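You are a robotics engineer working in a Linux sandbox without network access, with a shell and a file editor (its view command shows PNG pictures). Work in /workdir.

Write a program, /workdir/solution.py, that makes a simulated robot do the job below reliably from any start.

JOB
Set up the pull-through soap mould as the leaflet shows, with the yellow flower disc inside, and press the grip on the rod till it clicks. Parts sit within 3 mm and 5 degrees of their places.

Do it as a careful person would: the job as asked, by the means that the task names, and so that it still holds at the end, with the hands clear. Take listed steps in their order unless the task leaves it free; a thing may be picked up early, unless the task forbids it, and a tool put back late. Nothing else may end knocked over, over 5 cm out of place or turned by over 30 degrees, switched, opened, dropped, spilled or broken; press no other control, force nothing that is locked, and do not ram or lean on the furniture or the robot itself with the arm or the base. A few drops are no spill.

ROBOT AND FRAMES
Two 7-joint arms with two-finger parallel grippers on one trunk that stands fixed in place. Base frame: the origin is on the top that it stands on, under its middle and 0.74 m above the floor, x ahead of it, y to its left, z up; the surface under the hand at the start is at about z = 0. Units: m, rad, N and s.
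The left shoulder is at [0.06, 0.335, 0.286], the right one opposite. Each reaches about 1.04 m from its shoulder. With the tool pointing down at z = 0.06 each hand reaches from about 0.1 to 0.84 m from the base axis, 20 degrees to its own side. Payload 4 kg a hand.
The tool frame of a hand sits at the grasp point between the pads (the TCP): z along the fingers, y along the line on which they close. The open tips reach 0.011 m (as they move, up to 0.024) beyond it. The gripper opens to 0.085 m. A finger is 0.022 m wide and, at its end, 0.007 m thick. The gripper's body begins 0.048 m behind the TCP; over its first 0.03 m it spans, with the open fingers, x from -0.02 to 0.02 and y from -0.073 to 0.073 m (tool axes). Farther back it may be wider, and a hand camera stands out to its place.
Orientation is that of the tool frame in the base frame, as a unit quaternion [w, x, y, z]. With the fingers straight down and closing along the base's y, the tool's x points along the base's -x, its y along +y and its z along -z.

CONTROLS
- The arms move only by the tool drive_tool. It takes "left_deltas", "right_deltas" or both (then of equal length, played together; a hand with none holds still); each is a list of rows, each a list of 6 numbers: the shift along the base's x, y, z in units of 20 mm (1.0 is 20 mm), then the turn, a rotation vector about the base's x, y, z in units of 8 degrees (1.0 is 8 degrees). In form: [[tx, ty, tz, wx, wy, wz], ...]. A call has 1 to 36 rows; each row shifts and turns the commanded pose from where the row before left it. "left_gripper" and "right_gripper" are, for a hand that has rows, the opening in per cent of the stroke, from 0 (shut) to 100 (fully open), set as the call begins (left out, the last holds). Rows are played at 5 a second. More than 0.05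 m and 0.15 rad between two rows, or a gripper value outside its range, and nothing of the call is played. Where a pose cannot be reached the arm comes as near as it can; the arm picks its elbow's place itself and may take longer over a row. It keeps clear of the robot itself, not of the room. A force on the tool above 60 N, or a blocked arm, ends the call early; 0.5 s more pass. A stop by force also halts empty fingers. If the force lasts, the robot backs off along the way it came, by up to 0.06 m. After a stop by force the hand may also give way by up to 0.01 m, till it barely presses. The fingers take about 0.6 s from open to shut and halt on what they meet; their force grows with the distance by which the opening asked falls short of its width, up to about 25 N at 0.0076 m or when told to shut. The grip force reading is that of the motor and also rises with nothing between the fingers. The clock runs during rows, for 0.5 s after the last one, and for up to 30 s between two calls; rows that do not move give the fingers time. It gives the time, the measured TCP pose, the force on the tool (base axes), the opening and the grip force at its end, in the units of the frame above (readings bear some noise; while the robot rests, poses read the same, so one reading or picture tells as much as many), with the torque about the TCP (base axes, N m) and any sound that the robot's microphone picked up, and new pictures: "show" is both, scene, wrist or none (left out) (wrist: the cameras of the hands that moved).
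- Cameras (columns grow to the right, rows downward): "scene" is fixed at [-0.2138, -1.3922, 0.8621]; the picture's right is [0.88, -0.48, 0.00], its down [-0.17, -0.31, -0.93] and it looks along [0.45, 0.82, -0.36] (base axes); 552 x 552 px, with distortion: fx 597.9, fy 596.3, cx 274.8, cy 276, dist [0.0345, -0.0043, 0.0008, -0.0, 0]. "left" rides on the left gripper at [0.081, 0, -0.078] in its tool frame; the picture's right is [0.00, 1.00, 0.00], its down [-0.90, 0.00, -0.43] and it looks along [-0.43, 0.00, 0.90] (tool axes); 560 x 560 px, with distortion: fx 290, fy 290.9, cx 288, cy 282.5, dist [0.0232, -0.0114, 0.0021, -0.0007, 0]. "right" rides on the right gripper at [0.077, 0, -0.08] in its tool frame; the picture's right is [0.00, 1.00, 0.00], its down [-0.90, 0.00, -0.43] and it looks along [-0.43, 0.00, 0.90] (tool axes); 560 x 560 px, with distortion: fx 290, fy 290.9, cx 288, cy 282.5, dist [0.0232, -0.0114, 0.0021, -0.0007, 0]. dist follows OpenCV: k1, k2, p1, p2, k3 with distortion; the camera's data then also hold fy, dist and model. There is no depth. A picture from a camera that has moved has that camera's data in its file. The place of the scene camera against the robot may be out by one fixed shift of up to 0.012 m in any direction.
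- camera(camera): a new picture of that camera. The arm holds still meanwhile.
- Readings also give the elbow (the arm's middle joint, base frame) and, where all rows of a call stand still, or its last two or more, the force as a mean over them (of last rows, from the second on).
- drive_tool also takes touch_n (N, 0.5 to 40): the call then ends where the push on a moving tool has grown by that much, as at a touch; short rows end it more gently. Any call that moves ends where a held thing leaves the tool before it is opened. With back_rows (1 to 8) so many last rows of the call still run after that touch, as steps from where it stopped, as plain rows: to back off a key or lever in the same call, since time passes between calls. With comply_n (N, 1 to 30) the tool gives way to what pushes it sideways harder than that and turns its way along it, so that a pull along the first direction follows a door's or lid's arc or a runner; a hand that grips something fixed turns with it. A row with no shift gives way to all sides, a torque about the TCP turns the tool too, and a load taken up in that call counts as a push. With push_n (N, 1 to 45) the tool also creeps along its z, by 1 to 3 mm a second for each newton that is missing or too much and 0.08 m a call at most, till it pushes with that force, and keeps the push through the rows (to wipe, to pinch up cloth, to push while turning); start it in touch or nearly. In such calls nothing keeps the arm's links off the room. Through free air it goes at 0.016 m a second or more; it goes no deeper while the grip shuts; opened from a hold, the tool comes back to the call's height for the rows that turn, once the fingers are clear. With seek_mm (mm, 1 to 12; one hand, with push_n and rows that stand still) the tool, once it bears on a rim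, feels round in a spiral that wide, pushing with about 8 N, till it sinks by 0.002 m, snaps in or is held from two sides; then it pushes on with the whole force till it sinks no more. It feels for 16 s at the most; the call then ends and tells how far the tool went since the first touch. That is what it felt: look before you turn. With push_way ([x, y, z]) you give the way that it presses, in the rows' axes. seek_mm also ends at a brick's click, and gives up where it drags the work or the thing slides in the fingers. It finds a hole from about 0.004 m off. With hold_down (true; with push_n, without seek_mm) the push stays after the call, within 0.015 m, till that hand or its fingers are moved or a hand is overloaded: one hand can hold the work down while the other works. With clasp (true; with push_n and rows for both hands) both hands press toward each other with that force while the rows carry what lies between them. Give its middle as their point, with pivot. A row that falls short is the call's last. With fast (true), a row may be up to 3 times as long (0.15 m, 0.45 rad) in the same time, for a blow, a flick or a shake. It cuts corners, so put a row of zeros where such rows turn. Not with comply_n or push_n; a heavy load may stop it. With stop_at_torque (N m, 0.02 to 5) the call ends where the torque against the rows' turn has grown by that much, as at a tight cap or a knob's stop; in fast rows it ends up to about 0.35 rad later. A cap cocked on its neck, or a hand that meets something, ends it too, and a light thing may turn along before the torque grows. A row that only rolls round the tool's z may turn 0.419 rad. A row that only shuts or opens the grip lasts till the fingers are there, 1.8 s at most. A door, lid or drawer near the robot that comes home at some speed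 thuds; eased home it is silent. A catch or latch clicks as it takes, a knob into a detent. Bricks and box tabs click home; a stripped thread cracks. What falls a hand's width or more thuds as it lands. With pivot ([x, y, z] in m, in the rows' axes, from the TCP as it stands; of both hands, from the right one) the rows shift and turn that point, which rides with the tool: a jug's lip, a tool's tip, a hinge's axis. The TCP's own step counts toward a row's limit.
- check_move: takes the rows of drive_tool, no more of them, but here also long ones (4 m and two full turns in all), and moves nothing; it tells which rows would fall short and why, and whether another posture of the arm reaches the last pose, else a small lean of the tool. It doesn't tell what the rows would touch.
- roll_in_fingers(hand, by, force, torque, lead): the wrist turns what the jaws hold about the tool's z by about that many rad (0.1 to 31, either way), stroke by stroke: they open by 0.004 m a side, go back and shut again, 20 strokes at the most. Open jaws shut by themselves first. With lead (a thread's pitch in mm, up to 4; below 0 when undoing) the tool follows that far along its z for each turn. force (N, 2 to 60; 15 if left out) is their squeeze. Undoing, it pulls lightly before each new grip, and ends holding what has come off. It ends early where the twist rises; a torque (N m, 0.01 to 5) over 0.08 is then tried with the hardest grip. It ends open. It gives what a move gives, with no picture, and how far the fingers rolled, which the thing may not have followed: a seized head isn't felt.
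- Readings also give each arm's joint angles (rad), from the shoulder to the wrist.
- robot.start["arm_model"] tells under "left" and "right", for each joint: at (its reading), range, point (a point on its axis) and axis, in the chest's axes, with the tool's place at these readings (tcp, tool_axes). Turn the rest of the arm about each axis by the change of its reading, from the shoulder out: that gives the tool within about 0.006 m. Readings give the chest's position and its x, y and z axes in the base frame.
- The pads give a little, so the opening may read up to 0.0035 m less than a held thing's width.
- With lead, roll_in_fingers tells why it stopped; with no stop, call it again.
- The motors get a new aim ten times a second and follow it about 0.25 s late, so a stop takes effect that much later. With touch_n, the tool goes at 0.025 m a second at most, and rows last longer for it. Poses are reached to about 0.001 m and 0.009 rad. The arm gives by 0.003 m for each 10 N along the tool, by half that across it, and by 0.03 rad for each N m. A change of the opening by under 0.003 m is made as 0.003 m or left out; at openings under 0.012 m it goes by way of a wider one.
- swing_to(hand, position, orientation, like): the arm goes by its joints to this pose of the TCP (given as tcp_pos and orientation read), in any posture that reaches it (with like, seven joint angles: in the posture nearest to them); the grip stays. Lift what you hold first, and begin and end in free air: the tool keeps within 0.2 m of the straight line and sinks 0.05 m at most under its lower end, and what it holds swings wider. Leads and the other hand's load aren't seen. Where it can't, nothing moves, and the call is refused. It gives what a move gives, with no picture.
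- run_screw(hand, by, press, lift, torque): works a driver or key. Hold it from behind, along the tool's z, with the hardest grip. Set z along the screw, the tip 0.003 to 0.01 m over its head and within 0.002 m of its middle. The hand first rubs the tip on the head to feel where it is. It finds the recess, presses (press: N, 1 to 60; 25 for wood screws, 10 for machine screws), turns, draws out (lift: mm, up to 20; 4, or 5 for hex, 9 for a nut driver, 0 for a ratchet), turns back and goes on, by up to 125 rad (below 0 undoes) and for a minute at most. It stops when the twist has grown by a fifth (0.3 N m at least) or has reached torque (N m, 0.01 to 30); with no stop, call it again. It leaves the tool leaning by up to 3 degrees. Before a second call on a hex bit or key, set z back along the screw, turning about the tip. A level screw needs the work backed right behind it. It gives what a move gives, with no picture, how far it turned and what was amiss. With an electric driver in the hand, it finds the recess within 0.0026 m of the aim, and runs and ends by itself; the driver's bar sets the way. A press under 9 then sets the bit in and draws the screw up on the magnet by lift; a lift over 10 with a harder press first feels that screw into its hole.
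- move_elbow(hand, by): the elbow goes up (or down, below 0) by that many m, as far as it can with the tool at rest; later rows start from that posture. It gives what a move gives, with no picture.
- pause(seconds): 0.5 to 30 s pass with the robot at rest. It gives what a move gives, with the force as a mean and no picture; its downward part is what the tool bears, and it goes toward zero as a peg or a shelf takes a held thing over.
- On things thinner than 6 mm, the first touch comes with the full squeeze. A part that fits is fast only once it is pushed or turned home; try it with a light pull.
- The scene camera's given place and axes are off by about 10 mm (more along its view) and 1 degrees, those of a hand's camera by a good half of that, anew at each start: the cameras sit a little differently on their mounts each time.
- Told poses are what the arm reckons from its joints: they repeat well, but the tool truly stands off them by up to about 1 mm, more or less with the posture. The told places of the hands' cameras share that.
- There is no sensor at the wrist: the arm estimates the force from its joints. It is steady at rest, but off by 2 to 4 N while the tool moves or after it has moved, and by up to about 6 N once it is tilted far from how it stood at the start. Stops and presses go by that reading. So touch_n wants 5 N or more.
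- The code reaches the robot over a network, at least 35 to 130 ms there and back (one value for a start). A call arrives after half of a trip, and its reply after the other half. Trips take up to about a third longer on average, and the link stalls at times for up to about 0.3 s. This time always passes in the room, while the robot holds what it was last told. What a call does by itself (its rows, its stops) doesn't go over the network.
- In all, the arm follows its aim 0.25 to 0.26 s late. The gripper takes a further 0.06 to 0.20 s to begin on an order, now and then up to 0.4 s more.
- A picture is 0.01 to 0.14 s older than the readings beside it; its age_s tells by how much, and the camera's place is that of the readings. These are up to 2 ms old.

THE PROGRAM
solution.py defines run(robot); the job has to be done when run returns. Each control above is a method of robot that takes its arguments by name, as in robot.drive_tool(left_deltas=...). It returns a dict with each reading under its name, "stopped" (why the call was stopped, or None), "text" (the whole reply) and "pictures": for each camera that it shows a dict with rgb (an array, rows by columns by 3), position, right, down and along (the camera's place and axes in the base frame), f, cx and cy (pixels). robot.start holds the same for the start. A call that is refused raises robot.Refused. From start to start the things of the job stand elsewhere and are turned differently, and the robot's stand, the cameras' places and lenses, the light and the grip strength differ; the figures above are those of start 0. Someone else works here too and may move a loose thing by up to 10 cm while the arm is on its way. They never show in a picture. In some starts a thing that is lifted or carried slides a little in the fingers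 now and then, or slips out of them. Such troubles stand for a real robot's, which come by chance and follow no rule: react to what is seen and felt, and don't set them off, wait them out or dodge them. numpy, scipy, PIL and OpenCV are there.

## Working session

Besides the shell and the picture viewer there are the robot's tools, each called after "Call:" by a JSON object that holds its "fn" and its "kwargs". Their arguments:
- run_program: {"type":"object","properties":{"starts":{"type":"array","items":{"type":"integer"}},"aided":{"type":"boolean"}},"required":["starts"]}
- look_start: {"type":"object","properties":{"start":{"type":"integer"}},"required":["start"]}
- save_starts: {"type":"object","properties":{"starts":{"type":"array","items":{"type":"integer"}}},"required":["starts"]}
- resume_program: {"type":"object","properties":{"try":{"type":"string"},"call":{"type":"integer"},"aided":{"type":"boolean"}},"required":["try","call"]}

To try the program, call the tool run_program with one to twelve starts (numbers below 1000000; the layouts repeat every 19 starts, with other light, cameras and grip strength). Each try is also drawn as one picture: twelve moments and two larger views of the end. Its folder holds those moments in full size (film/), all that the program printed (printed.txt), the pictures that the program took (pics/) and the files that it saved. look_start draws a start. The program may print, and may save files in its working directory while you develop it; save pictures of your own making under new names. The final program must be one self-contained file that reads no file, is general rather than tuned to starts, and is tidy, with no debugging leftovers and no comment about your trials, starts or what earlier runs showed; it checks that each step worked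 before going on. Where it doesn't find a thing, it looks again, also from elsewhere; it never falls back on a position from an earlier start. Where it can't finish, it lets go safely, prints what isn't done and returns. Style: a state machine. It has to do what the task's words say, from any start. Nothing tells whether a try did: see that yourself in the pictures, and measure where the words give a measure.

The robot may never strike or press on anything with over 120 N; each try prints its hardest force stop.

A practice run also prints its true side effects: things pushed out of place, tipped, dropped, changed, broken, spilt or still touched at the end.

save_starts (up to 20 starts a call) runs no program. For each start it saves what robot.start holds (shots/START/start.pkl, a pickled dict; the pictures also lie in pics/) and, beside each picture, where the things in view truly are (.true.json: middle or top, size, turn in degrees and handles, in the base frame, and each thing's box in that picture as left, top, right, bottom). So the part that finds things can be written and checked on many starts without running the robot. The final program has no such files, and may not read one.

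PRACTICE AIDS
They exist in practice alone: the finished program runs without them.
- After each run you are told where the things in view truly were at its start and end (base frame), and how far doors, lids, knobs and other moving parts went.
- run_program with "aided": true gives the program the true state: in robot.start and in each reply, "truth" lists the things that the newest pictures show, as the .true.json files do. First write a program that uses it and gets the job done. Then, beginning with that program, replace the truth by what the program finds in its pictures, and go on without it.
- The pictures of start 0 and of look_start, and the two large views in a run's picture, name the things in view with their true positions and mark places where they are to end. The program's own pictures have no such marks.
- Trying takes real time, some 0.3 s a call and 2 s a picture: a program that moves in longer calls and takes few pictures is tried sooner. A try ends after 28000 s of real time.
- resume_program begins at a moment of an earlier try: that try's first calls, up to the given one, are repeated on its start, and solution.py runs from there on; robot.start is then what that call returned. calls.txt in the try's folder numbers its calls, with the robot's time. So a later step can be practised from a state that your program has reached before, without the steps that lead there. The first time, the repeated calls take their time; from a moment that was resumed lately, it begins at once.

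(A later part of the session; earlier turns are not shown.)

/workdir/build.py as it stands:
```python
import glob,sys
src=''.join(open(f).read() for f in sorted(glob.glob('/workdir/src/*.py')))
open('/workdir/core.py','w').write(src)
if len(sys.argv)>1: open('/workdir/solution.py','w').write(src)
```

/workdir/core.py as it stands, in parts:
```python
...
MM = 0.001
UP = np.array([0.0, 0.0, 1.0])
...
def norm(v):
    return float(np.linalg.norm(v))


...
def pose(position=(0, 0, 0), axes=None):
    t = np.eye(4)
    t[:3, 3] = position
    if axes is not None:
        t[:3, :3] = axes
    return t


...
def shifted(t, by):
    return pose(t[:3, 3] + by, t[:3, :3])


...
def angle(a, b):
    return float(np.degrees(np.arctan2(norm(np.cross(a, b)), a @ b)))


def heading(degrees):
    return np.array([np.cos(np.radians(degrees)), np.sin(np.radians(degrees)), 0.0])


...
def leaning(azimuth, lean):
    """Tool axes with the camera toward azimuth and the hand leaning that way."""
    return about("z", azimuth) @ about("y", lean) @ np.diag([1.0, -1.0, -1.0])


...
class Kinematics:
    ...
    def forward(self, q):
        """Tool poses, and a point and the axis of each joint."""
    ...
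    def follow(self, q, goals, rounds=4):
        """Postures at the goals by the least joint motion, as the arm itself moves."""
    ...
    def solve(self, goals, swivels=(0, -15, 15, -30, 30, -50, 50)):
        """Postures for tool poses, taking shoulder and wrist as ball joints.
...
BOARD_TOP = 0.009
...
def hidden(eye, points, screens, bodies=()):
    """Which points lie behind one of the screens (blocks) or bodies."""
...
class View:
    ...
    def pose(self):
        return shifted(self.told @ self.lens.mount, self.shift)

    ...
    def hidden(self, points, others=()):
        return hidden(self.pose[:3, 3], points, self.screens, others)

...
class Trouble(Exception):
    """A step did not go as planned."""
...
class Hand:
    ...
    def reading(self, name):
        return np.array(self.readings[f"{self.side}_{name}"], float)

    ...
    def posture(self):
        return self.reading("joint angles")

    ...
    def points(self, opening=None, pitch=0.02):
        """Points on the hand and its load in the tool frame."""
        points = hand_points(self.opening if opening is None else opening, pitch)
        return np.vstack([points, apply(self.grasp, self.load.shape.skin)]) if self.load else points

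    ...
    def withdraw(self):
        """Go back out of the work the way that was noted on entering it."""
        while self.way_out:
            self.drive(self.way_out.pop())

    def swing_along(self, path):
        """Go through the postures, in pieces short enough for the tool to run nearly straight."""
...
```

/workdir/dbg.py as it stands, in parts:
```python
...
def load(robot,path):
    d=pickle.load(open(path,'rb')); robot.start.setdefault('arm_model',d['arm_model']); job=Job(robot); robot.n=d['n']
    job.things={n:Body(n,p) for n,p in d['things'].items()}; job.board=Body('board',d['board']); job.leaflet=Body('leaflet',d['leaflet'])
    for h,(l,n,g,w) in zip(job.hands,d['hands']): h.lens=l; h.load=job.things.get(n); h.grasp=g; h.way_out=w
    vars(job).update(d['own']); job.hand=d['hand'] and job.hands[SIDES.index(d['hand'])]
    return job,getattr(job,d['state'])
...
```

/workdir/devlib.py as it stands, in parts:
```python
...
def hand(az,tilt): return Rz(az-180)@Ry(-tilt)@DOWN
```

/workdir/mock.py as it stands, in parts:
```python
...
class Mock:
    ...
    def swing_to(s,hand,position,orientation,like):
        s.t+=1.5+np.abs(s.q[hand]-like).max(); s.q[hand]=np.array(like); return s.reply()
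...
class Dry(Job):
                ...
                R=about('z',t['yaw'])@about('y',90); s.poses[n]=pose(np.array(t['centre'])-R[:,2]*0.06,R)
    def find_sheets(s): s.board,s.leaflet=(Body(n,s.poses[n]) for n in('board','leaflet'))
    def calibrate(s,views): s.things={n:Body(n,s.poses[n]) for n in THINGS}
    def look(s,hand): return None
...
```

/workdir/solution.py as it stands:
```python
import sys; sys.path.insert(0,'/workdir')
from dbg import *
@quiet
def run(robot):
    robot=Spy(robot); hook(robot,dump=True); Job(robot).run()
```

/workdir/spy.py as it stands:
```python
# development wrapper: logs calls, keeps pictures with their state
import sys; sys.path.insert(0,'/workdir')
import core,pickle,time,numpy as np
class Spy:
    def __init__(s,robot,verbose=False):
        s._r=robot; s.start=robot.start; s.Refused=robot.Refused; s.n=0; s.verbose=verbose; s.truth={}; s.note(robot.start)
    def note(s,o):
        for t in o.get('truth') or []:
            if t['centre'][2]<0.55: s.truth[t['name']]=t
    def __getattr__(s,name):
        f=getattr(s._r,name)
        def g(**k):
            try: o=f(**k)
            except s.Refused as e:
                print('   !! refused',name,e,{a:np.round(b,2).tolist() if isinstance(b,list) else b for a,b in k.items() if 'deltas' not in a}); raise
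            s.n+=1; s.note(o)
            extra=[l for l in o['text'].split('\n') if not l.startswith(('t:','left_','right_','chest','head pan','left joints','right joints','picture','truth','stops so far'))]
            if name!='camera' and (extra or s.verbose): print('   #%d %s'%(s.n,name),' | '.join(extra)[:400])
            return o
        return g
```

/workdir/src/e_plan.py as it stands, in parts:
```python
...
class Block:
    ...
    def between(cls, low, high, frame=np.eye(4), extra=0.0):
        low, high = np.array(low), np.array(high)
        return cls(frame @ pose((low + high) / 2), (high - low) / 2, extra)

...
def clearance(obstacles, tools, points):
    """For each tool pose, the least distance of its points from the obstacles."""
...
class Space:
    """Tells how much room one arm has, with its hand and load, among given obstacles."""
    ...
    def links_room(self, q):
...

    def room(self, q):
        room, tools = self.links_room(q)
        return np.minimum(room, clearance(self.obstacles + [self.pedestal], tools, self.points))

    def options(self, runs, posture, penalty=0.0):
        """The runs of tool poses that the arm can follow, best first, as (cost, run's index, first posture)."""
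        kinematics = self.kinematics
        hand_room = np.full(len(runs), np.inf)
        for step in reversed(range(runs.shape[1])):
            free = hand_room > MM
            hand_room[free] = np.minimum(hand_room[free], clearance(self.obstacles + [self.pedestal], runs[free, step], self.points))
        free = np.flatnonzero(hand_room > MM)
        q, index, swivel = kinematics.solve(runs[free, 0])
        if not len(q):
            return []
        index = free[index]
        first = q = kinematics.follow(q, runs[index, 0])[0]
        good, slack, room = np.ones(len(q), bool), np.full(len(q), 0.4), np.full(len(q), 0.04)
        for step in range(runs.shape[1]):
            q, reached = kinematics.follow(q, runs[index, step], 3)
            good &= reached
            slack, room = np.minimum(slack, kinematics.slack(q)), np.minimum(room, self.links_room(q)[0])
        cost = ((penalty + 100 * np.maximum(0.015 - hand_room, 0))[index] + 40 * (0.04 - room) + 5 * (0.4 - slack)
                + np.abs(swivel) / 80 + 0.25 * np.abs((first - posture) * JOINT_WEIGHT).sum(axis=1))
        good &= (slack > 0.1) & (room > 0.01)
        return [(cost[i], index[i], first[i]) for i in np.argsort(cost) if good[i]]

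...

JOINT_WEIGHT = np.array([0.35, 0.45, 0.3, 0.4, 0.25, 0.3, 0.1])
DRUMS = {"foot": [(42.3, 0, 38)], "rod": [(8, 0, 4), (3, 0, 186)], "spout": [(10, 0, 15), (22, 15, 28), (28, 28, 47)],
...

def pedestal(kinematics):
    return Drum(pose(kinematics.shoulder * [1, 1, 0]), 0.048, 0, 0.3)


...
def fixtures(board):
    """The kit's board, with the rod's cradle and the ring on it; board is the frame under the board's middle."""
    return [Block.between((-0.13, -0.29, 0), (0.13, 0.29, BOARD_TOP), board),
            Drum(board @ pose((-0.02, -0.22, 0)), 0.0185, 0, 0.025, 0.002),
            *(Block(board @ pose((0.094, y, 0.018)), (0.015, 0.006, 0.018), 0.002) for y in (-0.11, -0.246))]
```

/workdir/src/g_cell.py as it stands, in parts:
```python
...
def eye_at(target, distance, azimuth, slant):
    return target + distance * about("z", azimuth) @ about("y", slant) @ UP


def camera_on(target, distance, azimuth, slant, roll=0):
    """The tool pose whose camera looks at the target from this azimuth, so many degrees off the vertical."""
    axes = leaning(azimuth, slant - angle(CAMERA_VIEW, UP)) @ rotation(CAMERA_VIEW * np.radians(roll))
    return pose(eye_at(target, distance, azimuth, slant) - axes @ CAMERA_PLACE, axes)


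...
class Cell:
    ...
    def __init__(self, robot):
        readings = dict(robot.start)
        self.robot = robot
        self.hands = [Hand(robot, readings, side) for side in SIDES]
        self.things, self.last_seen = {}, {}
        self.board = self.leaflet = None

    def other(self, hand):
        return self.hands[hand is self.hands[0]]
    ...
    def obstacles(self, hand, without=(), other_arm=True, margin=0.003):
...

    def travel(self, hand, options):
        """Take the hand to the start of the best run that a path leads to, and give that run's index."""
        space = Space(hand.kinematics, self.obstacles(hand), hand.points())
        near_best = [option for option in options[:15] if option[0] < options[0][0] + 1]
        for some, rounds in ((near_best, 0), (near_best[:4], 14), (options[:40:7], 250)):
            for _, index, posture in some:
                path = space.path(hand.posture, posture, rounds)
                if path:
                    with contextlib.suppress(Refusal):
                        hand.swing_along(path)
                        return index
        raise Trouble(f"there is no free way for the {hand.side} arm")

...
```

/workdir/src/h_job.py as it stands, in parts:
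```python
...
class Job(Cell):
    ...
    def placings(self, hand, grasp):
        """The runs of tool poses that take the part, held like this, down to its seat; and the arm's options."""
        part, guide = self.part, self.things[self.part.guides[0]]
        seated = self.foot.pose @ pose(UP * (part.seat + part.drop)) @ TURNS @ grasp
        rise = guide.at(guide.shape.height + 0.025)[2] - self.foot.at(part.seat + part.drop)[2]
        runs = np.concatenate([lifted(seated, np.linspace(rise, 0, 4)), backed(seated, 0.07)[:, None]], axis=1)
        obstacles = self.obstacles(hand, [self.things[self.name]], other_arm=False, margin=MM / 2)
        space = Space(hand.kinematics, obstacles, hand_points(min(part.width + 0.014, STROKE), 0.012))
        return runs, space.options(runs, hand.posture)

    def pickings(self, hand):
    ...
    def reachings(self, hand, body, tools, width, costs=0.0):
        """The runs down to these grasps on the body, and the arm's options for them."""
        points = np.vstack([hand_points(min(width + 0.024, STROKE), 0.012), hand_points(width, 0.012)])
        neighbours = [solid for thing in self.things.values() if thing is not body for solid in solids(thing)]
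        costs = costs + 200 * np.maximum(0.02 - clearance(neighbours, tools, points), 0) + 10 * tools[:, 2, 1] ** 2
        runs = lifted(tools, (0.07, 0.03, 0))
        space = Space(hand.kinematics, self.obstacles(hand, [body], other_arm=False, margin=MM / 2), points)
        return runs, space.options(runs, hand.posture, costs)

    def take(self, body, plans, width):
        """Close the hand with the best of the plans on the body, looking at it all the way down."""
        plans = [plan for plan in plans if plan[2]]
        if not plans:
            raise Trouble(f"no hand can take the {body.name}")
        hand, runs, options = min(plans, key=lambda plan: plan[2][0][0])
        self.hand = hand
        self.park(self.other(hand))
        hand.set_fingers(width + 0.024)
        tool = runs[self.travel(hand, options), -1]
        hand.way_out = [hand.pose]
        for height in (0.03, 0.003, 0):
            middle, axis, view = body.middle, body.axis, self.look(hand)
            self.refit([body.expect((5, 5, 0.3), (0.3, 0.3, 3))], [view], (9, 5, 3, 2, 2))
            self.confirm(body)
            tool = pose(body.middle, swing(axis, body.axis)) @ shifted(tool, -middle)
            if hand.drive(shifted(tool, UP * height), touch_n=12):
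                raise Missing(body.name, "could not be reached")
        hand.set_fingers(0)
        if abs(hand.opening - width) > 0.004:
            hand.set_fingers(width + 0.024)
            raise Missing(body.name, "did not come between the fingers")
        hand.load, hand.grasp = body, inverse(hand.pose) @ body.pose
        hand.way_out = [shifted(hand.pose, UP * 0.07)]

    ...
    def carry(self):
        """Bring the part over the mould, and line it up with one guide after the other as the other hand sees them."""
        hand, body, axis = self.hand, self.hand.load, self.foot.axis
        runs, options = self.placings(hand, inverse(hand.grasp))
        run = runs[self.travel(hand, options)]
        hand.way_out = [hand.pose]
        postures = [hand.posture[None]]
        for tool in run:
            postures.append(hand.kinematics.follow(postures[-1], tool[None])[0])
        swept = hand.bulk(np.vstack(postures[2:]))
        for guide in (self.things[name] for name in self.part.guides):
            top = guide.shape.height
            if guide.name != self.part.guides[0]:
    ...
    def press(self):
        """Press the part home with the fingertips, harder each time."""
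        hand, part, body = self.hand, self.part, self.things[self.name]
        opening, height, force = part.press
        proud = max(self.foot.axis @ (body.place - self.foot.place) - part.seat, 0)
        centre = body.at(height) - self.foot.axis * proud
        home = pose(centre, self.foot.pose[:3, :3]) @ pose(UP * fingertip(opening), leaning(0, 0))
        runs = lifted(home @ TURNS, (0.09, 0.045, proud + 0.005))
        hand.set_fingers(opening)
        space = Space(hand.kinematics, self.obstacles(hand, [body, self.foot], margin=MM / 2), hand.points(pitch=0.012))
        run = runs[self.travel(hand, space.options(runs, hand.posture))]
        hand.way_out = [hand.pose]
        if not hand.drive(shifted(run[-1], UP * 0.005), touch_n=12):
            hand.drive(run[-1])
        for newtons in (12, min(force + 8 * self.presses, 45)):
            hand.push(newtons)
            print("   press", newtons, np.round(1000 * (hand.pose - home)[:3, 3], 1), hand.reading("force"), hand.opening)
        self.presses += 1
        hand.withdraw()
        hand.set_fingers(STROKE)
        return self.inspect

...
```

```bash
cd /workdir && export OMP_NUM_THREADS=1 OPENBLAS_NUM_THREADS=1; cp -r src src_019; python3 - <<'E'
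s=open('src/e_plan.py').read()
a=s.index('    def options(self, runs'); b=s.index('JOINT_WEIGHT = np.array')
new='''    def options(self, runs, penalty=0.0):
        """The ways in which the arm can follow one of the runs of tool poses, best first."""
        kinematics = self.kinematics
        hand_room = np.full(len(runs), np.inf)
        for step in reversed(range(runs.shape[1])):
            free = hand_room > MM
            hand_room[free] = np.minimum(hand_room[free], self.hand_room(runs[free, step]))
        free = np.flatnonzero(hand_room > MM)
        q, index, swivel = kinematics.solve(runs[free, 0])
        if not len(q):
            return []
        index = free[index]
        first = q = kinematics.follow(q, runs[index, 0])[0]
        good, slack, room = np.ones(len(q), bool), np.full(len(q), 0.4), np.full(len(q), 0.04)
        for step in range(runs.shape[1]):
            q, reached = kinematics.follow(q, runs[index, step], 3)
            good &= reached
            slack, room = np.minimum(slack, kinematics.slack(q)), np.minimum(room, self.links_room(q)[0])
        cost = ((penalty + 100 * np.maximum(0.015 - hand_room, 0))[index]
                + 40 * (0.04 - room) + 5 * (0.4 - slack) + np.abs(swivel) / 80)
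        good &= (slack > 0.1) & (room > 0.01)
        return [Option(cost[i], index[i], first[i]) for i in np.argsort(cost) if good[i]]

    def path(self, start, options):
        """One of the best options, and postures that lead to it by free straight lines in joint space; or None.

        Trees grow from both ends. With time they take in worse options, and pass closer to the obstacles.
        """
        options = options[:10] + options[10:40:3] + options[40:400:12]
        ends = np.array([start] + [option.posture for option in options])
        room_at_ends, margin = self.room(ends), 0.02

        def free_part(a, b):
            line = np.linspace(a, b, int(effort(b - a) / 0.025) + 2)
            needed = np.minimum(margin, (room_at_ends - 0.002 + 0.08 * effort(line[:, None] - ends)).min(axis=1))
            for first in range(1, len(line), 12):
                blocked = np.flatnonzero(self.room(line[first:first + 12]) < needed[first:first + 12])
                if len(blocked):
                    return line[1:first + blocked[0] - 1], False
            return line[1:], True

        def grow(tree, aim):
            route = tree[effort(np.array([route[-1] for route in tree]) - aim).argmin()]
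            line, whole = free_part(route[-1], aim)
            for q in line[::-8][::-1]:
                route = route + [q]
                tree.append(route)
            return route, whole

        outward, inward, waiting = [[start]], [], list(options)
        for step in range(600):
            margin = max(0.02 - step / 15000, 0.008)
            while waiting and waiting[0].cost < options[0].cost + 1 + (step / 60) ** 2:
                option = waiting.pop(0)
                inward.append([option, option.posture])
                if free_part(start, option.posture)[1]:
                    return option, [start, option.posture]
            tree, other = (inward, outward) if step % 2 else (outward, inward)
            near = grow(tree, self.beside(tree[RANDOM.integers(len(tree))][-1]))[0]
            far, met = grow(other, near[-1])
            if met:
                (option, *back), route = (near, far) if step % 2 else (far, near)
                route, short = route[1:] + back[-2::-1], [start]
                while route:
                    reach = next(k for k in reversed(range(len(route))) if not k or free_part(short[-1], route[k])[1])
                    short, route = short + [route[reach]], route[reach + 1:]
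                return option, short
        return None

    def beside(self, q):
        """A random posture near this one: with the joints moved anyhow, or with the tool mainly shifted up and back."""
        tool = self.kinematics.forward(q[None])[0][0]
        if RANDOM.random() < 0.3:
            q = q + RANDOM.normal(0, 0.1, 7) / JOINT_WEIGHT
        else:
            goal = shifted(tool, RANDOM.normal(0.04 * (UP - tool[:3, 2]), 0.07))
            q = self.kinematics.follow(q[None] + RANDOM.normal(0, 0.15, 7), goal[None], 2)[0][0]
        return np.clip(q, *self.kinematics.limits.T + [[0.08], [-0.08]])


Option = collections.namedtuple("Option", "cost index posture")
RANDOM = np.random.default_rng(0)
'''
s=s[:a]+new+s[b:]
s=s.replace('''    def room(self, q):
        room, tools = self.links_room(q)
        return np.minimum(room, clearance(self.obstacles + [self.pedestal], tools, self.points))
''','''    def hand_room(self, tools):
        return clearance(self.obstacles + [self.pedestal], tools, self.points)

    def room(self, q):
        room, tools = self.links_room(q)
        return np.minimum(room, self.hand_room(tools))
''')
s=s.replace('''def pedestal(kinematics):''','''def effort(change):
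    """About how far a change of the joint angles moves the arm, in m."""
    return np.abs(change) @ JOINT_WEIGHT


def pedestal(kinematics):''')
s=s.replace("Block.between((-0.13, -0.29, 0), (0.13, 0.29, BOARD_TOP), board)","Block.between((-0.13, -0.29, -0.1), (0.13, 0.29, BOARD_TOP), board)")
open('src/e_plan.py','w').write(s)

s=open('src/g_cell.py').read()
a=s.index('    def travel(self'); b=s.index('    def find_sheets')
new='''    def space(self, hand):
        return Space(hand.kinematics, self.obstacles(hand), hand.points())

    def travel(self, hand, options):
        """Take the hand to the start of the best run that a path leads to, and give the option taken."""
        for attempt in range(4 if options else 0):
            ranked = [option._replace(cost=option.cost + effort(option.posture - hand.posture) / 4
                                      + (attempt + self.doubt) * RANDOM.random()) for option in options]
            way = self.space(hand).path(hand.posture, sorted(ranked, key=lambda option: option.cost))
            if way is None:
                break
            with contextlib.suppress(Refusal):
                hand.swing_along(way[1])
                return way[0]
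        raise Trouble(f"there is no free way for the {hand.side} arm")

    def standings(self, hand, poses, penalty=0.0, avoid=()):
        """The arm's options for standing at one of these poses in free air."""
        space, poses = Space(hand.kinematics, self.obstacles(hand) + list(avoid), hand.points()), np.array(poses)
        return space.options(poses[:, None], penalty + np.where(space.hand_room(poses) < 0.018, 10, 0))

    def park(self, hand):
        """Take the hand out to its own side, clear of the work."""
        place = np.array([0.27, 0.1 + 0.41 * hand.outward, 0.28])
        hand.withdraw()
        if norm(hand.pose[:3, 3] - place) > 0.06:
            self.travel(hand, self.standings(hand, [pose(place + UP * up, leaning(azimuth, 0))
                                                    for azimuth in range(0, 360, 30) for up in (0, 0.04)]))

    def make_room(self, hand):
        """Park the other hand, and this one first if it is in the way."""
        try:
            self.park(self.other(hand))
        except Trouble:
            self.park(hand)
            self.park(self.other(hand))

    def look_from(self, hand, target, azimuth, slant, distance):
        """A view of the target from about there."""
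        changes = list(itertools.product((0, -15, 15, -30, 30), (0, 0.03, 0.06)))
        poses = [camera_on(target, distance + more, azimuth + turn, slant) for turn, more in changes]
        self.travel(hand, self.standings(hand, poses, np.array([abs(turn) / 20 + 30 * more for turn, more in changes])))
        return self.look(hand)

    def look_around(self, hand, bodies, points, slants, avoid=()):
        """Two clear views of these points on the bodies, from sides at about a right angle."""
        target = (points.min(axis=0) + points.max(axis=0)) / 2
        nearest = max(0.2, 2.3 * np.linalg.norm(points - target, axis=1).max())
        screens = self.screens([self.other(hand)])
        others = [body for body in self.things.values() if body not in bodies]
        stands = list(itertools.product((nearest, nearest + 0.05), range(0, 360, 15), slants))
        penalties = [8 * hidden(eye_at(target, *stand), points, screens, others).mean() + 8 * stand[0]
                     + 2 * max(-heading(stand[1])[1] * hand.outward, 0) for stand in stands]
        rolls = (0, -60, 60, 180)
        poses = [camera_on(target, *stand, roll) for stand in stands for roll in rolls]
        options = self.standings(hand, poses, np.repeat(penalties, len(rolls)), avoid)[:600]
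        if not options:
            raise Trouble(f"the {hand.side} hand has no place to look from")
        costs, indices, postures = (np.array(column) for column in zip(*options))
        azimuths = np.radians([stands[index // len(rolls)][1] for index in indices])
        alike = 6 * np.cos(azimuths[:, None] - azimuths) ** 2
        extra, views = (costs + alike + effort(postures[:, None] - postures) / 4).min(axis=1), []
        for _ in range(2):
            chosen = self.travel(hand, [option._replace(cost=cost) for option, cost in zip(options, costs + extra)])
            extra = alike[np.argmax(indices == chosen.index)]
            views.append(self.look(hand))
        return views

'''
s=s[:a]+new+s[b:]
s=s.replace("        self.board = self.leaflet = None\n","        self.board = self.leaflet = None\n        self.doubt = 0\n")
open('src/g_cell.py','w').write(s)

s=open('src/h_job.py').read()
s=s.replace("return runs, space.options(runs, hand.posture)\n","return runs, space.options(runs, hand.outward * (2.5 * seated[:, 1, 2] - 0.6 * seated[:, 1, 0]))\n")
s=s.replace("space.options(runs, hand.posture, costs)","space.options(runs, costs)")
s=s.replace("tool = runs[self.travel(hand, options), -1]","tool = runs[self.travel(hand, options).index, -1]")
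s=s.replace("run = runs[self.travel(hand, options)]","run = runs[self.travel(hand, options).index]")
s=s.replace("run = runs[self.travel(hand, space.options(runs, hand.posture))]","run = runs[self.travel(hand, space.options(runs)).index]")
s=s.replace("self.park(self.other(hand))","self.make_room(hand)")
open('src/h_job.py','w').write(s)
E
python3 build.py; time python3 mock.py 1 2 7 12 15 18
```

```text
1: seated 7 cpu 31 t 607 calls 321 hands llllrlr | The mould is set up. | slow []
2: seated 7 cpu 25 t 529 calls 280 hands rrrrrrr | The mould is set up. | slow []
7: seated 7 cpu 27 t 532 calls 280 hands rrrrrll | The mould is set up. | slow []
12: seated 7 cpu 33 t 591 calls 311 hands rrrrrll | The mould is set up. | slow []
15: seated 7 cpu 28 t 586 calls 303 hands rrrlrrr | The mould is set up. | slow []
18: seated 7 cpu 29 t 527 calls 280 hands rrrrrrr | The mould is set up. | slow []
real	1m33.369s
user	2m47.347s
sys	0m6.064s
```

Call:
{"fn": "run_program", "kwargs": {"starts": [2,5,7], "aided": true}}

```text
start 2: the program crashed; ended at 447 s after 211 calls; force stops 0; side effects: wj column pipe is still touched; wj column rod does not stay where it was left; picture: runs/020_start2/film.png
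truly, at the start (base frame, m): column mould foot middle [0.263, 0.176, 0.028], turned -91.0 degrees; mould end cap middle [0.416, 0.171, 0.023], turned 13.0 degrees; pull rod middle [0.415, -0.004, 0.032], turned -1.0 degrees; flower pattern disc middle [0.219, 0.302, 0.018], turned -177.0 degrees; mould pipe middle [0.382, 0.462, 0.069], turned 72.0 degrees; guide collar middle [0.207, -0.05, 0.018], turned 54.0 degrees; pouring spout middle [0.202, 0.072, 0.033], turned 77.0 degrees; rod grip middle [0.43, 0.264, 0.022], turned -163.0 degrees; column mould kit board middle [0.323, 0.175, 0.018], turned -91.0 degrees; leaflet middle [0.584, 0.162, 0.133], turned -90.0 degrees; wheel pattern disc middle [0.28, 0.423, 0.018], turned -91.0 degrees; star pattern disc middle [0.279, 0.279, 0.018], turned -91.0 degrees
truly, at the end (base frame, m): column mould foot middle [0.263, 0.176, 0.028], turned -91.0 degrees; mould end cap middle [0.271, -0.377, 0.201], turned 12.0 degrees; pull rod middle [0.263, -0.31, 0.252], turned 113.0 degrees; mould pipe middle [0.27, -0.336, 0.243], turned 86.0 degrees; guide collar middle [0.206, -0.05, 0.018], turned 54.0 degrees; pouring spout middle [0.202, 0.072, 0.033], turned 77.0 degrees; rod grip middle [0.429, 0.264, 0.022], turned -163.0 degrees; wheel pattern disc middle [0.28, 0.423, 0.018], turned -91.0 degrees; star pattern disc middle [0.279, 0.279, 0.018], turned -91.0 degrees; column mould kit board middle [0.322, 0.175, 0.018], turned -91.0 degrees
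Traceback (most recent call last):
  File "/workdir/dbg.py", line 66, in g
    try: f(robot)
         ~^^^^^^^
  File "solution.py", line 5, in run
    robot=Spy(robot); hook(robot,dump=True); Job(robot).run()
                                             ~~~~~~~~~~~~~~^^
  File "/workdir/core.py", line 1402, in run
    state = state()
  File "/workdir/dbg.py", line 41, in g
    return f(self)
  File "/workdir/core.py", line 1564, in carry
    runs, options = self.placings(hand, inverse(hand.grasp))
                    ~~~~~~~~~~~~~^^^^^^^^^^^^^^^^^^^^^^^^^^^
  File "/workdir/core.py", line 1441, in placings
    part, guide = self.part, self.things[self.part.guides[0]]
                             ~~~~~~~~~~~^^^^^^^^^^^^^^^^^^^^^
KeyError: 'rod'

start 5: the program ran to its end; ended at 1640 s after 743 calls; force stops 0; side effects: none; picture: runs/020_start5/film.png
truly, at the start (base frame, m): column mould foot middle [0.27, 0.085, 0.028], turned -90.0 degrees; mould end cap middle [0.36, -0.05, 0.023], turned -52.0 degrees; pull rod middle [0.424, -0.093, 0.032], turned 0.0 degrees; flower pattern disc middle [0.428, 0.364, 0.018], turned -159.0 degrees; mould pipe middle [0.353, 0.307, 0.069], turned 63.0 degrees; guide collar middle [0.203, -0.021, 0.018], turned 3.0 degrees; pouring spout middle [0.362, -0.158, 0.033], turned 78.0 degrees; rod grip middle [0.448, 0.107, 0.022], turned 45.0 degrees; star pattern disc middle [0.285, 0.188, 0.018], turned -90.0 degrees; wheel pattern disc middle [0.285, 0.332, 0.018], turned -90.0 degrees; leaflet middle [0.578, 0.084, 0.133], turned -90.0 degrees; column mould kit board middle [0.33, 0.085, 0.018], turned -90.0 degrees; leaflet middle [0.556, 0.085, 0.773], turned 90.0 degrees
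truly, at the end (base frame, m): column mould foot middle [0.271, 0.084, 0.028], turned -90.0 degrees; mould end cap middle [0.271, 0.084, 0.049], turned -157.0 degrees; pull rod middle [0.271, 0.084, 0.132], turned 152.0 degrees; mould pipe middle [0.271, 0.084, 0.103], turned 124.0 degrees; guide collar middle [0.271, 0.085, 0.16], turned 121.0 degrees; pouring spout middle [0.27, 0.086, 0.178], turned 60.0 degrees; rod grip middle [0.448, 0.107, 0.022], turned 45.0 degrees; star pattern disc middle [0.285, 0.188, 0.018], turned -90.0 degrees; column mould kit board middle [0.33, 0.085, 0.018], turned -90.0 degrees; wheel pattern disc middle [0.285, 0.332, 0.018], turned -90.0 degrees; leaflet middle [0.578, 0.084, 0.133], turned -90.0 degrees
carry (rod): there is no free way for the right arm
carry (pipe): there is no free way for the right arm
inspect (spout): the spout does not sit in its place
inspect (spout): the spout does not sit in its place
inspect (spout): the spout does not sit in its place
inspect (spout): the spout does not sit in its place
inspect (spout): the spout does not sit in its place

start 7: the program ran to its end; ended at 88 s after 58 calls; force stops 0; side effects: wj column cup is still touched; picture: runs/020_start7/film.png
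truly, at the start (base frame, m): column mould foot middle [0.27, 0.135, 0.028], turned -90.0 degrees; mould end cap middle [0.378, 0.182, 0.023], turned 180.0 degrees; pull rod middle [0.424, -0.043, 0.032], turned 0.0 degrees; flower pattern disc middle [0.219, 0.281, 0.018], turned 100.0 degrees; mould pipe middle [0.361, 0.371, 0.069], turned -109.0 degrees; guide collar middle [0.201, 0.018, 0.018], turned -70.0 degrees; pouring spout middle [0.312, -0.132, 0.033], turned 105.0 degrees; rod grip middle [0.371, 0.099, 0.022], turned 149.0 degrees; star pattern disc middle [0.285, 0.238, 0.018], turned -90.0 degrees; leaflet middle [0.58, 0.135, 0.133], turned -90.0 degrees; column mould kit board middle [0.33, 0.135, 0.018], turned -90.0 degrees; wheel pattern disc middle [0.285, 0.382, 0.018], turned -90.0 degrees
truly, at the end (base frame, m): column mould foot middle [0.27, 0.135, 0.028], turned -90.0 degrees; mould end cap middle [0.451, 0.279, 0.168], turned -169.0 degrees; pull rod middle [0.424, -0.043, 0.032], turned 0.0 degrees; flower pattern disc middle [0.219, 0.281, 0.018], turned 100.0 degrees; mould pipe middle [0.361, 0.371, 0.069], turned -109.0 degrees; guide collar middle [0.201, 0.018, 0.018], turned -70.0 degrees; pouring spout middle [0.312, -0.132, 0.033], turned 105.0 degrees; rod grip middle [0.371, 0.099, 0.022], turned 149.0 degrees; leaflet middle [0.58, 0.135, 0.133], turned -90.0 degrees; star pattern disc middle [0.285, 0.238, 0.018], turned -90.0 degrees; column mould kit board middle [0.33, 0.135, 0.018], turned -90.0 degrees; wheel pattern disc middle [0.285, 0.382, 0.018], turned -90.0 degrees
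carry (cap): there is no free way for the right arm
recover (cap): there is no free way for the right arm
recover (cap): there is no free way for the right arm
recover (cap): there is no free way for the right arm
recover (cap): there is no free way for the right arm
```

```bash
cd /workdir; for s in 7 2; do echo "--- $s"; grep -v "^  among\|^  fit" runs/020_start$s/log.txt | cut -c1-330 | tail -42; done
```

```text
--- 7
== orient None None #0 t0 real 0
== choose None None #21 t42 real 50
== fetch cap None #21 t42 real 50
== carry cap right #33 t80 real 77
   !! refused swing_to it found no way there; nothing moved {'hand': 'right', 'position': [0.4, 0.29, 0.2], 'like': [0.95, 0.65, -0.2, 1.68, -1.43, -0.11, -1.56], 'orientation': [0.36, -0.5, 0.76, 0.19]}
   !! refused swing_to it found no way there; nothing moved {'hand': 'right', 'position': [0.34, 0.29, 0.18], 'like': [0.96, 0.64, -0.13, 1.71, -1.09, 0.15, -1.61], 'orientation': [0.31, -0.65, 0.67, 0.21]}
   !! refused swing_to it found no way there; nothing moved {'hand': 'right', 'position': [0.34, 0.3, 0.19], 'like': [0.95, 0.65, -0.13, 1.68, -1.1, 0.2, -1.47], 'orientation': [-0.32, 0.69, -0.62, -0.2]}
   !! refused swing_to it found no way there; nothing moved {'hand': 'right', 'position': [0.35, 0.28, 0.17], 'like': [1.11, 0.65, 0.09, 1.71, -1.27, 0.21, -1.45], 'orientation': [0.31, -0.66, 0.66, 0.17]}
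carry (cap): there is no free way for the right arm
== recover cap right #34 t83 real 82
   !! refused swing_to it found no way there; nothing moved {'hand': 'right', 'position': [0.45, 0.09, 0.32], 'like': [0.49, 0.24, -0.13, 1.87, -0.92, 0.46, -1.14], 'orientation': [-0.39, 0.74, -0.54, -0.09]}
   !! refused swing_to it found no way there; nothing moved {'hand': 'right', 'position': [0.47, 0.19, 0.34], 'like': [0.63, 0.38, -0.18, 1.75, -1.22, 0.26, 0.08], 'orientation': [-0.44, 0.88, -0.11, 0.14]}
   !! refused swing_to it found no way there; nothing moved {'hand': 'right', 'position': [0.47, 0.19, 0.34], 'like': [0.63, 0.38, -0.18, 1.75, -1.22, 0.26, -1.32], 'orientation': [0.43, -0.6, 0.65, 0.18]}
   !! refused swing_to it found no way there; nothing moved {'hand': 'right', 'position': [0.45, 0.09, 0.32], 'like': [0.49, 0.24, -0.13, 1.87, -0.92, 0.46, 0.17], 'orientation': [-0.36, 0.92, 0.02, 0.17]}
recover (cap): there is no free way for the right arm
== recover cap right #35 t84 real 84
   !! refused swing_to it found no way there; nothing moved {'hand': 'right', 'position': [0.45, 0.09, 0.32], 'like': [0.49, 0.24, -0.13, 1.87, -0.92, 0.46, -1.14], 'orientation': [-0.39, 0.74, -0.54, -0.09]}
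   !! refused swing_to it found no way there; nothing moved {'hand': 'right', 'position': [0.47, 0.19, 0.34], 'like': [0.63, 0.38, -0.18, 1.75, -1.22, 0.26, -0.45], 'orientation': [-0.47, 0.82, -0.34, 0.02]}
   !! refused swing_to it found no way there; nothing moved {'hand': 'right', 'position': [0.47, 0.19, 0.34], 'like': [0.63, 0.38, -0.18, 1.75, -1.22, 0.26, -0.97], 'orientation': [-0.46, 0.7, -0.54, -0.1]}
   !! refused swing_to it found no way there; nothing moved {'hand': 'right', 'position': [0.47, 0.19, 0.34], 'like': [0.63, 0.38, -0.18, 1.75, -1.22, 0.26, -0.27], 'orientation': [-0.46, 0.84, -0.26, 0.06]}
recover (cap): there is no free way for the right arm
== recover cap right #36 t85 real 86
   !! refused swing_to it found no way there; nothing moved {'hand': 'right', 'position': [0.45, 0.09, 0.32], 'like': [0.49, 0.24, -0.13, 1.87, -0.92, 0.46, -1.14], 'orientation': [-0.39, 0.74, -0.54, -0.09]}
   !! refused swing_to it found no way there; nothing moved {'hand': 'right', 'position': [0.47, 0.19, 0.34], 'like': [0.63, 0.38, -0.18, 1.75, -1.22, 0.26, -0.97], 'orientation': [-0.46, 0.7, -0.54, -0.1]}
   !! refused swing_to it found no way there; nothing moved {'hand': 'right', 'position': [0.45, 0.09, 0.32], 'like': [0.49, 0.24, -0.13, 1.87, -0.92, 0.46, -1.14], 'orientation': [-0.39, 0.74, -0.54, -0.09]}
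   !! refused swing_to it found no way there; nothing moved {'hand': 'right', 'position': [0.47, 0.19, 0.34], 'like': [0.63, 0.38, -0.18, 1.75, -1.22, 0.26, -1.15], 'orientation': [-0.45, 0.65, -0.6, -0.14]}
recover (cap): there is no free way for the right arm
== recover cap right #37 t86 real 87
   !! refused swing_to it found no way there; nothing moved {'hand': 'right', 'position': [0.45, 0.09, 0.32], 'like': [0.49, 0.24, -0.13, 1.87, -0.92, 0.46, -1.14], 'orientation': [-0.39, 0.74, -0.54, -0.09]}
   !! refused swing_to it found no way there; nothing moved {'hand': 'right', 'position': [0.45, 0.09, 0.32], 'like': [0.49, 0.24, -0.13, 1.87, -0.92, 0.46, -0.88], 'orientation': [-0.4, 0.81, -0.44, -0.03]}
   !! refused swing_to it found no way there; nothing moved {'hand': 'right', 'position': [0.45, 0.09, 0.32], 'like': [0.49, 0.24, -0.13, 1.87, -0.92, 0.46, 0.69], 'orientation': [-0.31, 0.88, 0.26, 0.26]}
   !! refused swing_to it found no way there; nothing moved {'hand': 'right', 'position': [0.47, 0.19, 0.34], 'like': [0.63, 0.38, -0.18, 1.75, -1.22, 0.26, -1.32], 'orientation': [0.43, -0.6, 0.65, 0.18]}
recover (cap): there is no free way for the right arm
--- 2
== orient None None #0 t0 real 0
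== choose None None #24 t65 real 61
== fetch cap None #24 t65 real 61
== carry cap right #35 t97 real 83
== seat cap right #47 t115 real 106
   #48 drive_tool stopped in row 5 (right hand): the force on the tool changed by as much as was asked; the commanded pose now lies on the row's line, as far along as the tool got
== press cap right #52 t124 real 114
   press 12 [-0.2  0.2  0.6] [-1.5 -2.9 12.1] 0.0116
   press 35 [0.3 0.4 0.5] [ -4.4 -11.1  34.8] 0.0124
== inspect cap right #61 t143 real 132
RESULT cap [0.2 0.7 0.8] 0.6
== choose cap right #65 t157 real 143
== fetch rod right #65 t157 real 143
== carry rod right #75 t174 real 157
== seat rod right #86 t199 real 186
== inspect rod right #91 t209 real 196
RESULT rod [0.5 1.  1.2] 0.1
== choose rod right #96 t225 real 207
== fetch disc right #96 t225 real 207
== carry disc right #107 t242 real 223
   !! refused swing_to it found no way there; nothing moved {'hand': 'right', 'position': [0.22, 0.35, 0.25], 'like': [1.42, 0.53, 0.07, 1.74, 1.96, 0.04, 1.16], 'orientation': [0.35, -0.56, 0.71, 0.25]}
   !! refused swing_to it found no way there; nothing moved {'hand': 'right', 'position': [0.31, 0.22, 0.61], 'like': [-0.34, 0.24, -1.57, 1.71, 1.84, -0.07, 1.44], 'orientation': [0.49, -0.43, 0.62, 0.44]}
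   !! refused swing_to it found no way there; nothing moved {'hand': 'right', 'position': [0.29, 0.3, 0.35], 'like': [0.66, 0.43, -0.54, 1.73, 2.02, -0.2, 1.38], 'orientation': [0.34, -0.56, 0.67, 0.35]}
== seat disc right #118 t266 real 252
== inspect disc right #127 t282 real 268
RESULT disc [-0.   1.2  1.6] 0.2
== choose disc right #132 t296 real 279
== fetch pipe right #132 t296 real 279
== carry pipe right #143 t314 real 294
== seat pipe right #170 t363 real 353
   #171 drive_tool stopped in row 7 (right hand): the force on the tool changed by as much as was asked; the commanded pose now lies on the row's line, as far along as the tool got
== press pipe right #176 t379 real 368
press (pipe): there is no free way for the right arm
== recover pipe right #177 t381 real 369
== choose pipe right #182 t393 real 377
== fetch pipe right #182 t393 real 377
== carry pipe right #192 t410 real 395
carry (pipe): the rod is not where it was
== recover pipe right #201 t431 real 434
== choose pipe right #208 t447 real 458
== carry pipe right #208 t447 real 458
```

```bash
cd /workdir && grep -n "refused" runs/020_start5/log.txt | cut -c1-330 | head; awk '/== fetch collar/{p=1} p' runs/020_start5/log.txt | cut -c1-260 | head -62
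```

```text
27:   !! refused swing_to it found no way there; nothing moved {'hand': 'right', 'position': [0.28, 0.06, 0.21], 'like': [0.66, 0.79, 0.36, 1.8, -1.17, 1.64, 2.33], 'orientation': [-0.55, 0.45, 0.7, 0.11]}
28:   !! refused swing_to it found no way there; nothing moved {'hand': 'right', 'position': [0.29, 0.08, 0.2], 'like': [0.72, 0.73, 0.42, 1.98, -1.37, 1.5, 2.14], 'orientation': [-0.53, 0.6, 0.59, 0.11]}
29:   !! refused swing_to it found no way there; nothing moved {'hand': 'right', 'position': [0.28, 0.05, 0.27], 'like': [0.65, 0.69, 0.42, 1.84, -1.2, 1.73, 2.63], 'orientation': [-0.53, 0.33, 0.74, 0.24]}
30:   !! refused swing_to it found no way there; nothing moved {'hand': 'right', 'position': [0.25, 0.05, 0.21], 'like': [0.66, 0.8, 0.33, 1.83, -1.14, 1.67, 2.21], 'orientation': [-0.57, 0.47, 0.67, 0.05]}
35:   !! refused swing_to it found no way there; nothing moved {'hand': 'right', 'position': [0.28, 0.08, 0.21], 'like': [0.67, 0.84, 0.35, 1.79, -1.24, 1.68, 2.72], 'orientation': [-0.54, 0.31, 0.75, 0.22]}
51:   !! refused swing_to it found no way there; nothing moved {'hand': 'left', 'position': [0.27, 0.09, 0.28], 'like': [-2.09, -0.26, -2.08, 2.01, -0.77, 1.48, -0.73], 'orientation': [0.16, 0.82, 0.47, -0.28]}
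52:   !! refused swing_to it found no way there; nothing moved {'hand': 'left', 'position': [0.27, 0.09, 0.28], 'like': [-2.09, -0.26, -2.08, 2.01, -0.77, 1.48, -0.73], 'orientation': [0.16, 0.82, 0.47, -0.28]}
53:   !! refused swing_to it found no way there; nothing moved {'hand': 'left', 'position': [0.27, 0.09, 0.28], 'like': [-1.7, -0.22, -1.65, 2.14, -0.86, 1.37, -0.88], 'orientation': [0.2, 0.75, 0.57, -0.26]}
70:   !! refused swing_to it found no way there; nothing moved {'hand': 'right', 'position': [0.36, 0.28, 0.32], 'like': [0.99, 0.41, -0.02, 1.75, 1.72, -0.23, 1.57], 'orientation': [0.37, -0.53, 0.71, 0.28]}
71:   !! refused swing_to it found no way there; nothing moved {'hand': 'right', 'position': [0.36, 0.27, 0.32], 'like': [0.99, 0.4, 0.01, 1.77, 1.75, -0.29, 1.54], 'orientation': [0.35, -0.53, 0.71, 0.29]}
== fetch collar right #204 t439 real 450
  fit42 #211 | collar d[0.3 0.2 0.0] 0.0° t0.0 s0.61/228 err[-0.6 0.0 -0.6] T0
  fit43 #213 | collar d[0.3 -0.1 0.0] 0.1° t0.1 s0.56/286 err[-0.4 -0.1 -0.5] T0
  fit44 #215 | collar d[0.0 0.1 0.0] 0.0° t0.1 s0.56/305 err[-0.3 -0.0 -0.5] T0
== carry collar left #218 t464 real 471
   !! refused swing_to it found no way there; nothing moved {'hand': 'left', 'position': [0.27, 0.09, 0.27], 'like': [2.33, -0.18, 1.85, 2.04, -0.36, 1.1, -1.36], 'orientation': [0.12, 0.84, 0.48, -0.21]}
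   !! refused swing_to it found no way there; nothing moved {'hand': 'left', 'position': [0.27, 0.09, 0.27], 'like': [2.27, -0.4, 1.56, 2.04, -0.09, 1.02, -1.69], 'orientation': [0.12, 0.84, 0.48, -0.21]}
   !! refused swing_to it found no way there; nothing moved {'hand': 'left', 'position': [0.27, 0.09, 0.27], 'like': [2.33, -0.18, 1.85, 2.04, -0.36, 1.1, -1.36], 'orientation': [0.12, 0.84, 0.48, -0.21]}
  among45 #226 | collar d[-0.1 0.2 0.5] 0.1° t0.3 s0.54/501 err[-0.0 0.1 0.9] T0
  among46 #226 | rod d[0.0 0.5 1.0] 0.3° t0.3 s0.62/122 err[-0.8 0.9 -0.9] T0
  fit47 #226 | collar d[-0.2 0.4 -1.2] 0.2° t0.2 s0.56/228 err[-0.3 0.5 -0.3] T0 | rod d[0.1 0.0 -0.3] 0.0° t0.3 s0.60/121 err[-0.7 0.9 -1.2] T0
  among48 #239 | collar d[0.4 -0.4 1.4] 0.3° t0.1 s0.52/471 err[-0.6 1.0 0.5] T0
  fit49 #239 | pipe d[-0.1 -0.9 1.1] 0.1° t0.5 s0.68/259 err[-1.0 -0.7 0.6] T0
  fit50 #239 | collar d[-0.4 -0.3 -0.6] 0.3° t0.4 s0.52/216 err[-1.0 0.7 -0.1] T0 | pipe d[0.1 0.4 -0.5] 0.1° t0.4 s0.55/255 err[-0.9 -0.3 0.1] T0
== seat collar left #243 t514 real 543
   #244 drive_tool stopped in row 5 (left hand): the force on the tool changed by as much as was asked; the commanded pose now lies on the row's line, as far along as the tool got
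== press collar left #249 t526 real 555
   press 12 [-0.1 -1.3  2.3] [-0.2  2.  11.5] 0.0263
   press 32 [ 1.8 -2.   2.1] [-2.   3.2 32.4] 0.0227
   #259 drive_tool stopped in row 2 (left hand): the held thing left the tool; the commanded pose is now the measured one
== inspect collar left #261 t555 real 609
  fit51 #266 | foot d[0.6 -0.9 0.5] 0.1° t0.1 s0.62/535 err[-0.3 0.5 -1.4] T0
  among52 #266 | rod d[0.3 0.3 1.3] 0.2° t0.2 s0.60/114 err[0.0 -0.2 -0.1] T0
  among53 #266 | collar d[0.1 1.0 2.5] 0.3° t0.3 s0.60/272 err[0.1 0.4 0.6] T0
  fit54 #266 | foot d[-0.1 -0.2 -0.3] 0.0° t0.1 s0.61/538 err[-0.4 0.3 -1.7] T0 | collar d[-0.0 -0.1 -0.8] 0.1° t0.3 s0.60/272 err[0.1 0.3 -0.2] T0 | rod d[-0.0 -0.2 -0.9] 0.0° t0.2 s0.57/110 err[-0.0 -0.4 -0.9] T0
RESULT collar [0.2 1.1 2. ] 0.3
== choose collar left #266 t572 real 622
== fetch spout left #266 t572 real 622
  fit55 #270 | spout d[-0.6 0.7 0.0] 0.2° t0.2 s0.72/281 err[-0.9 0.0 -0.5] T0
  fit56 #272 | spout d[-0.3 0.2 0.0] 0.1° t0.3 s0.70/340 err[-1.2 0.2 -0.4] T0
  fit57 #274 | spout d[-0.0 0.2 0.0] 0.1° t0.2 s0.63/405 err[-1.2 0.5 -0.4] T0
== carry spout left #277 t593 real 642
  among58 #287 | spout d[-1.3 -0.2 0.8] 0.4° t0.3 s0.58/715 err[-1.1 0.8 1.0] T0
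  among59 #287 | rod d[-0.1 0.9 1.1] 0.8° t0.8 s0.61/104 err[-0.4 0.2 -0.6] T0
  fit60 #287 | spout d[-0.0 0.4 -1.0] 0.1° t0.4 s0.54/328 err[-1.1 1.3 -0.0] T0 | rod d[0.1 -0.1 -0.4] 0.1° t0.7 s0.59/101 err[-0.3 0.1 -1.0] T0
  among61 #300 | spout d[0.1 0.0 0.9] 0.3° t0.3 s0.56/790 err[-0.6 0.6 0.7] T0
  fit62 #300 | collar d[-0.2 1.2 0.2] 0.0° t0.3 s0.61/261 err[-0.2 1.5 0.0] T0
  fit63 #300 | spout d[-0.1 0.2 -0.6] 0.1° t0.3 s0.56/403 err[-0.7 0.8 0.1] T0 | collar d[-0.1 0.0 -0.0] 0.0° t0.3 s0.57/260 err[-0.2 1.5 0.0] T0
== seat spout left #304 t655 real 717
   #305 drive_tool stopped in row 7 (left hand): the force on the tool changed by as much as was asked; the commanded pose now lies on the row's line, as far along as the tool got
== press spout left #309 t665 real 728
   press 12 [ 1.4 -0.1  0.4] [-0.4  1.9 11.7] 0.0176
   press 22 [ 2.2 -0.6 -6.4] [-0.9  4.8 21.7] 0.0176
== inspect spout left #319 t689 real 782
  fit64 #324 | foot d[0.2 0.1 0.3] 0.1° t0.1 s0.62/536 err[-0.2 0.4 -1.4] T0
  among65 #324 | rod d[0.2 0.2 0.4] 0.1° t0.1 s0.46/80 err[0.0 0.6 -1.0] T0
  among66 #324 | spout d[-0.8 0.2 4.6] 0.1° t0.1 s0.51/425 err[0.3 -0.4 0.2] T0
  fit67 #324 | foot d[0.0 -0.2 -0.1] 0.0° t0.1 s0.60/537 err[-0.2 0.2 -1.5] T0 | spout d[-0.1 -0.2 -0.3] 0.2° t0.1 s0.46/424 err[0.3 -0.6 -0.2] T0 | rod d[0.0 -0.4 -0.5] 0.2° t0.2 s0.49/72 err[0.0 0.2 -1.6] T0
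RESULT spout [-0.9  0.1  4.3] 0.1
== press spout left #324 t703 real 794
   press 12 [ 0.1 -2.1 -5.5] [-0.1  1.  12.2] 0.0151
   press 30 [ 0.9 -3.6 -6.5] [-2.4  1.5 31.8] 0.016
== inspect spout left #335 t732 real 856
  fit68 #340 | foot d[0.1 0.1 0.2] 0.1° t0.2 s0.62/536 err[-0.1 0.3 -1.3] T0
  among69 #340 | rod d[0.1 0.1 1.0] 0.2° t0.2 s0.51/82 err[0.1 0.4 -0.3] T0
  among70 #340 | spout d[-0.4 1.8 4.4] 0.3° t0.4 s0.51/425 err[-0.1 -0.8 -0.9] T0
  fit71 #340 | foot d[-0.0 -0.5 -0.5] 0.0° t0.2 s0.60/543 err[-0.1 -0.2 -1.7] T0 | spout d[0.0 -0.4 -0.6] 0.2° t0.6 s0.47/427 err[-0.0 -1.1 -1.5] T0 | rod d[0.1 -0.4 -0.5] 0.2° t0.3 s0.51/74 err[0.1 0.0 -0.7] T0
RESULT spout [-0.4  1.7  4.3] 0.5
== press spout left #340 t757 real 874
   press 12 [ 0.7 -0.8 -2.9] [-0.7  2.  11.8] 0.0193
   press 38 [ 1.  -3.  -6.8] [-1.3  3.7 36. ] 0.0185
   #350 drive_tool stopped in row 4 (left hand): the held thing left the tool; the commanded pose is now the measured one
```

```bash
cd /workdir && ls runs/020_start7/film | tail -3; cat > dev_probe.py <<'E'
import sys; sys.path.insert(0,'/workdir')
from dbg import *
def run(robot):
    robot=Spy(robot); job,state=load(robot,'/workdir/runs/020_start7/s0034.pkl'); h=job.hands[1]; r=robot._r
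    print('q',h.posture,'tcp',h.pose[:3,3],'z',h.pose[:3,2].round(2),'x',h.pose[:3,0].round(2),'elbow',h.reading('elbow'),'left',job.hands[0].posture,job.hands[0].pose[:3,3])
    print(h.kinematics.limits.T)
    def sw(q,like=True):
        t=h.kinematics.forward(q[None])[0][0]
        k=dict(hand='right',position=t[:3,3].tolist(),orientation=np.roll(Rotation.from_matrix(t[:3,:3]).as_quat(),1).tolist())
        if like: k['like']=q.tolist()
        try: o=r.swing_to(**k); h.readings.update(o); print('ok',q.round(2),'->',h.posture.round(2),o['t']); return True
        except r.Refused as e: print('no',q.round(2),t[:3,3].round(3),like,e)
    q=h.posture
    sw(q); sw(q,False)
    for j in range(7):
        for d in(-.15,.15):
            g=q.copy(); g[j]+=d
            if sw(g): sw(q)
E
cp dev_probe.py solution.py
```

```text
09_80s.png
10_85s.png
11_88s.png
```

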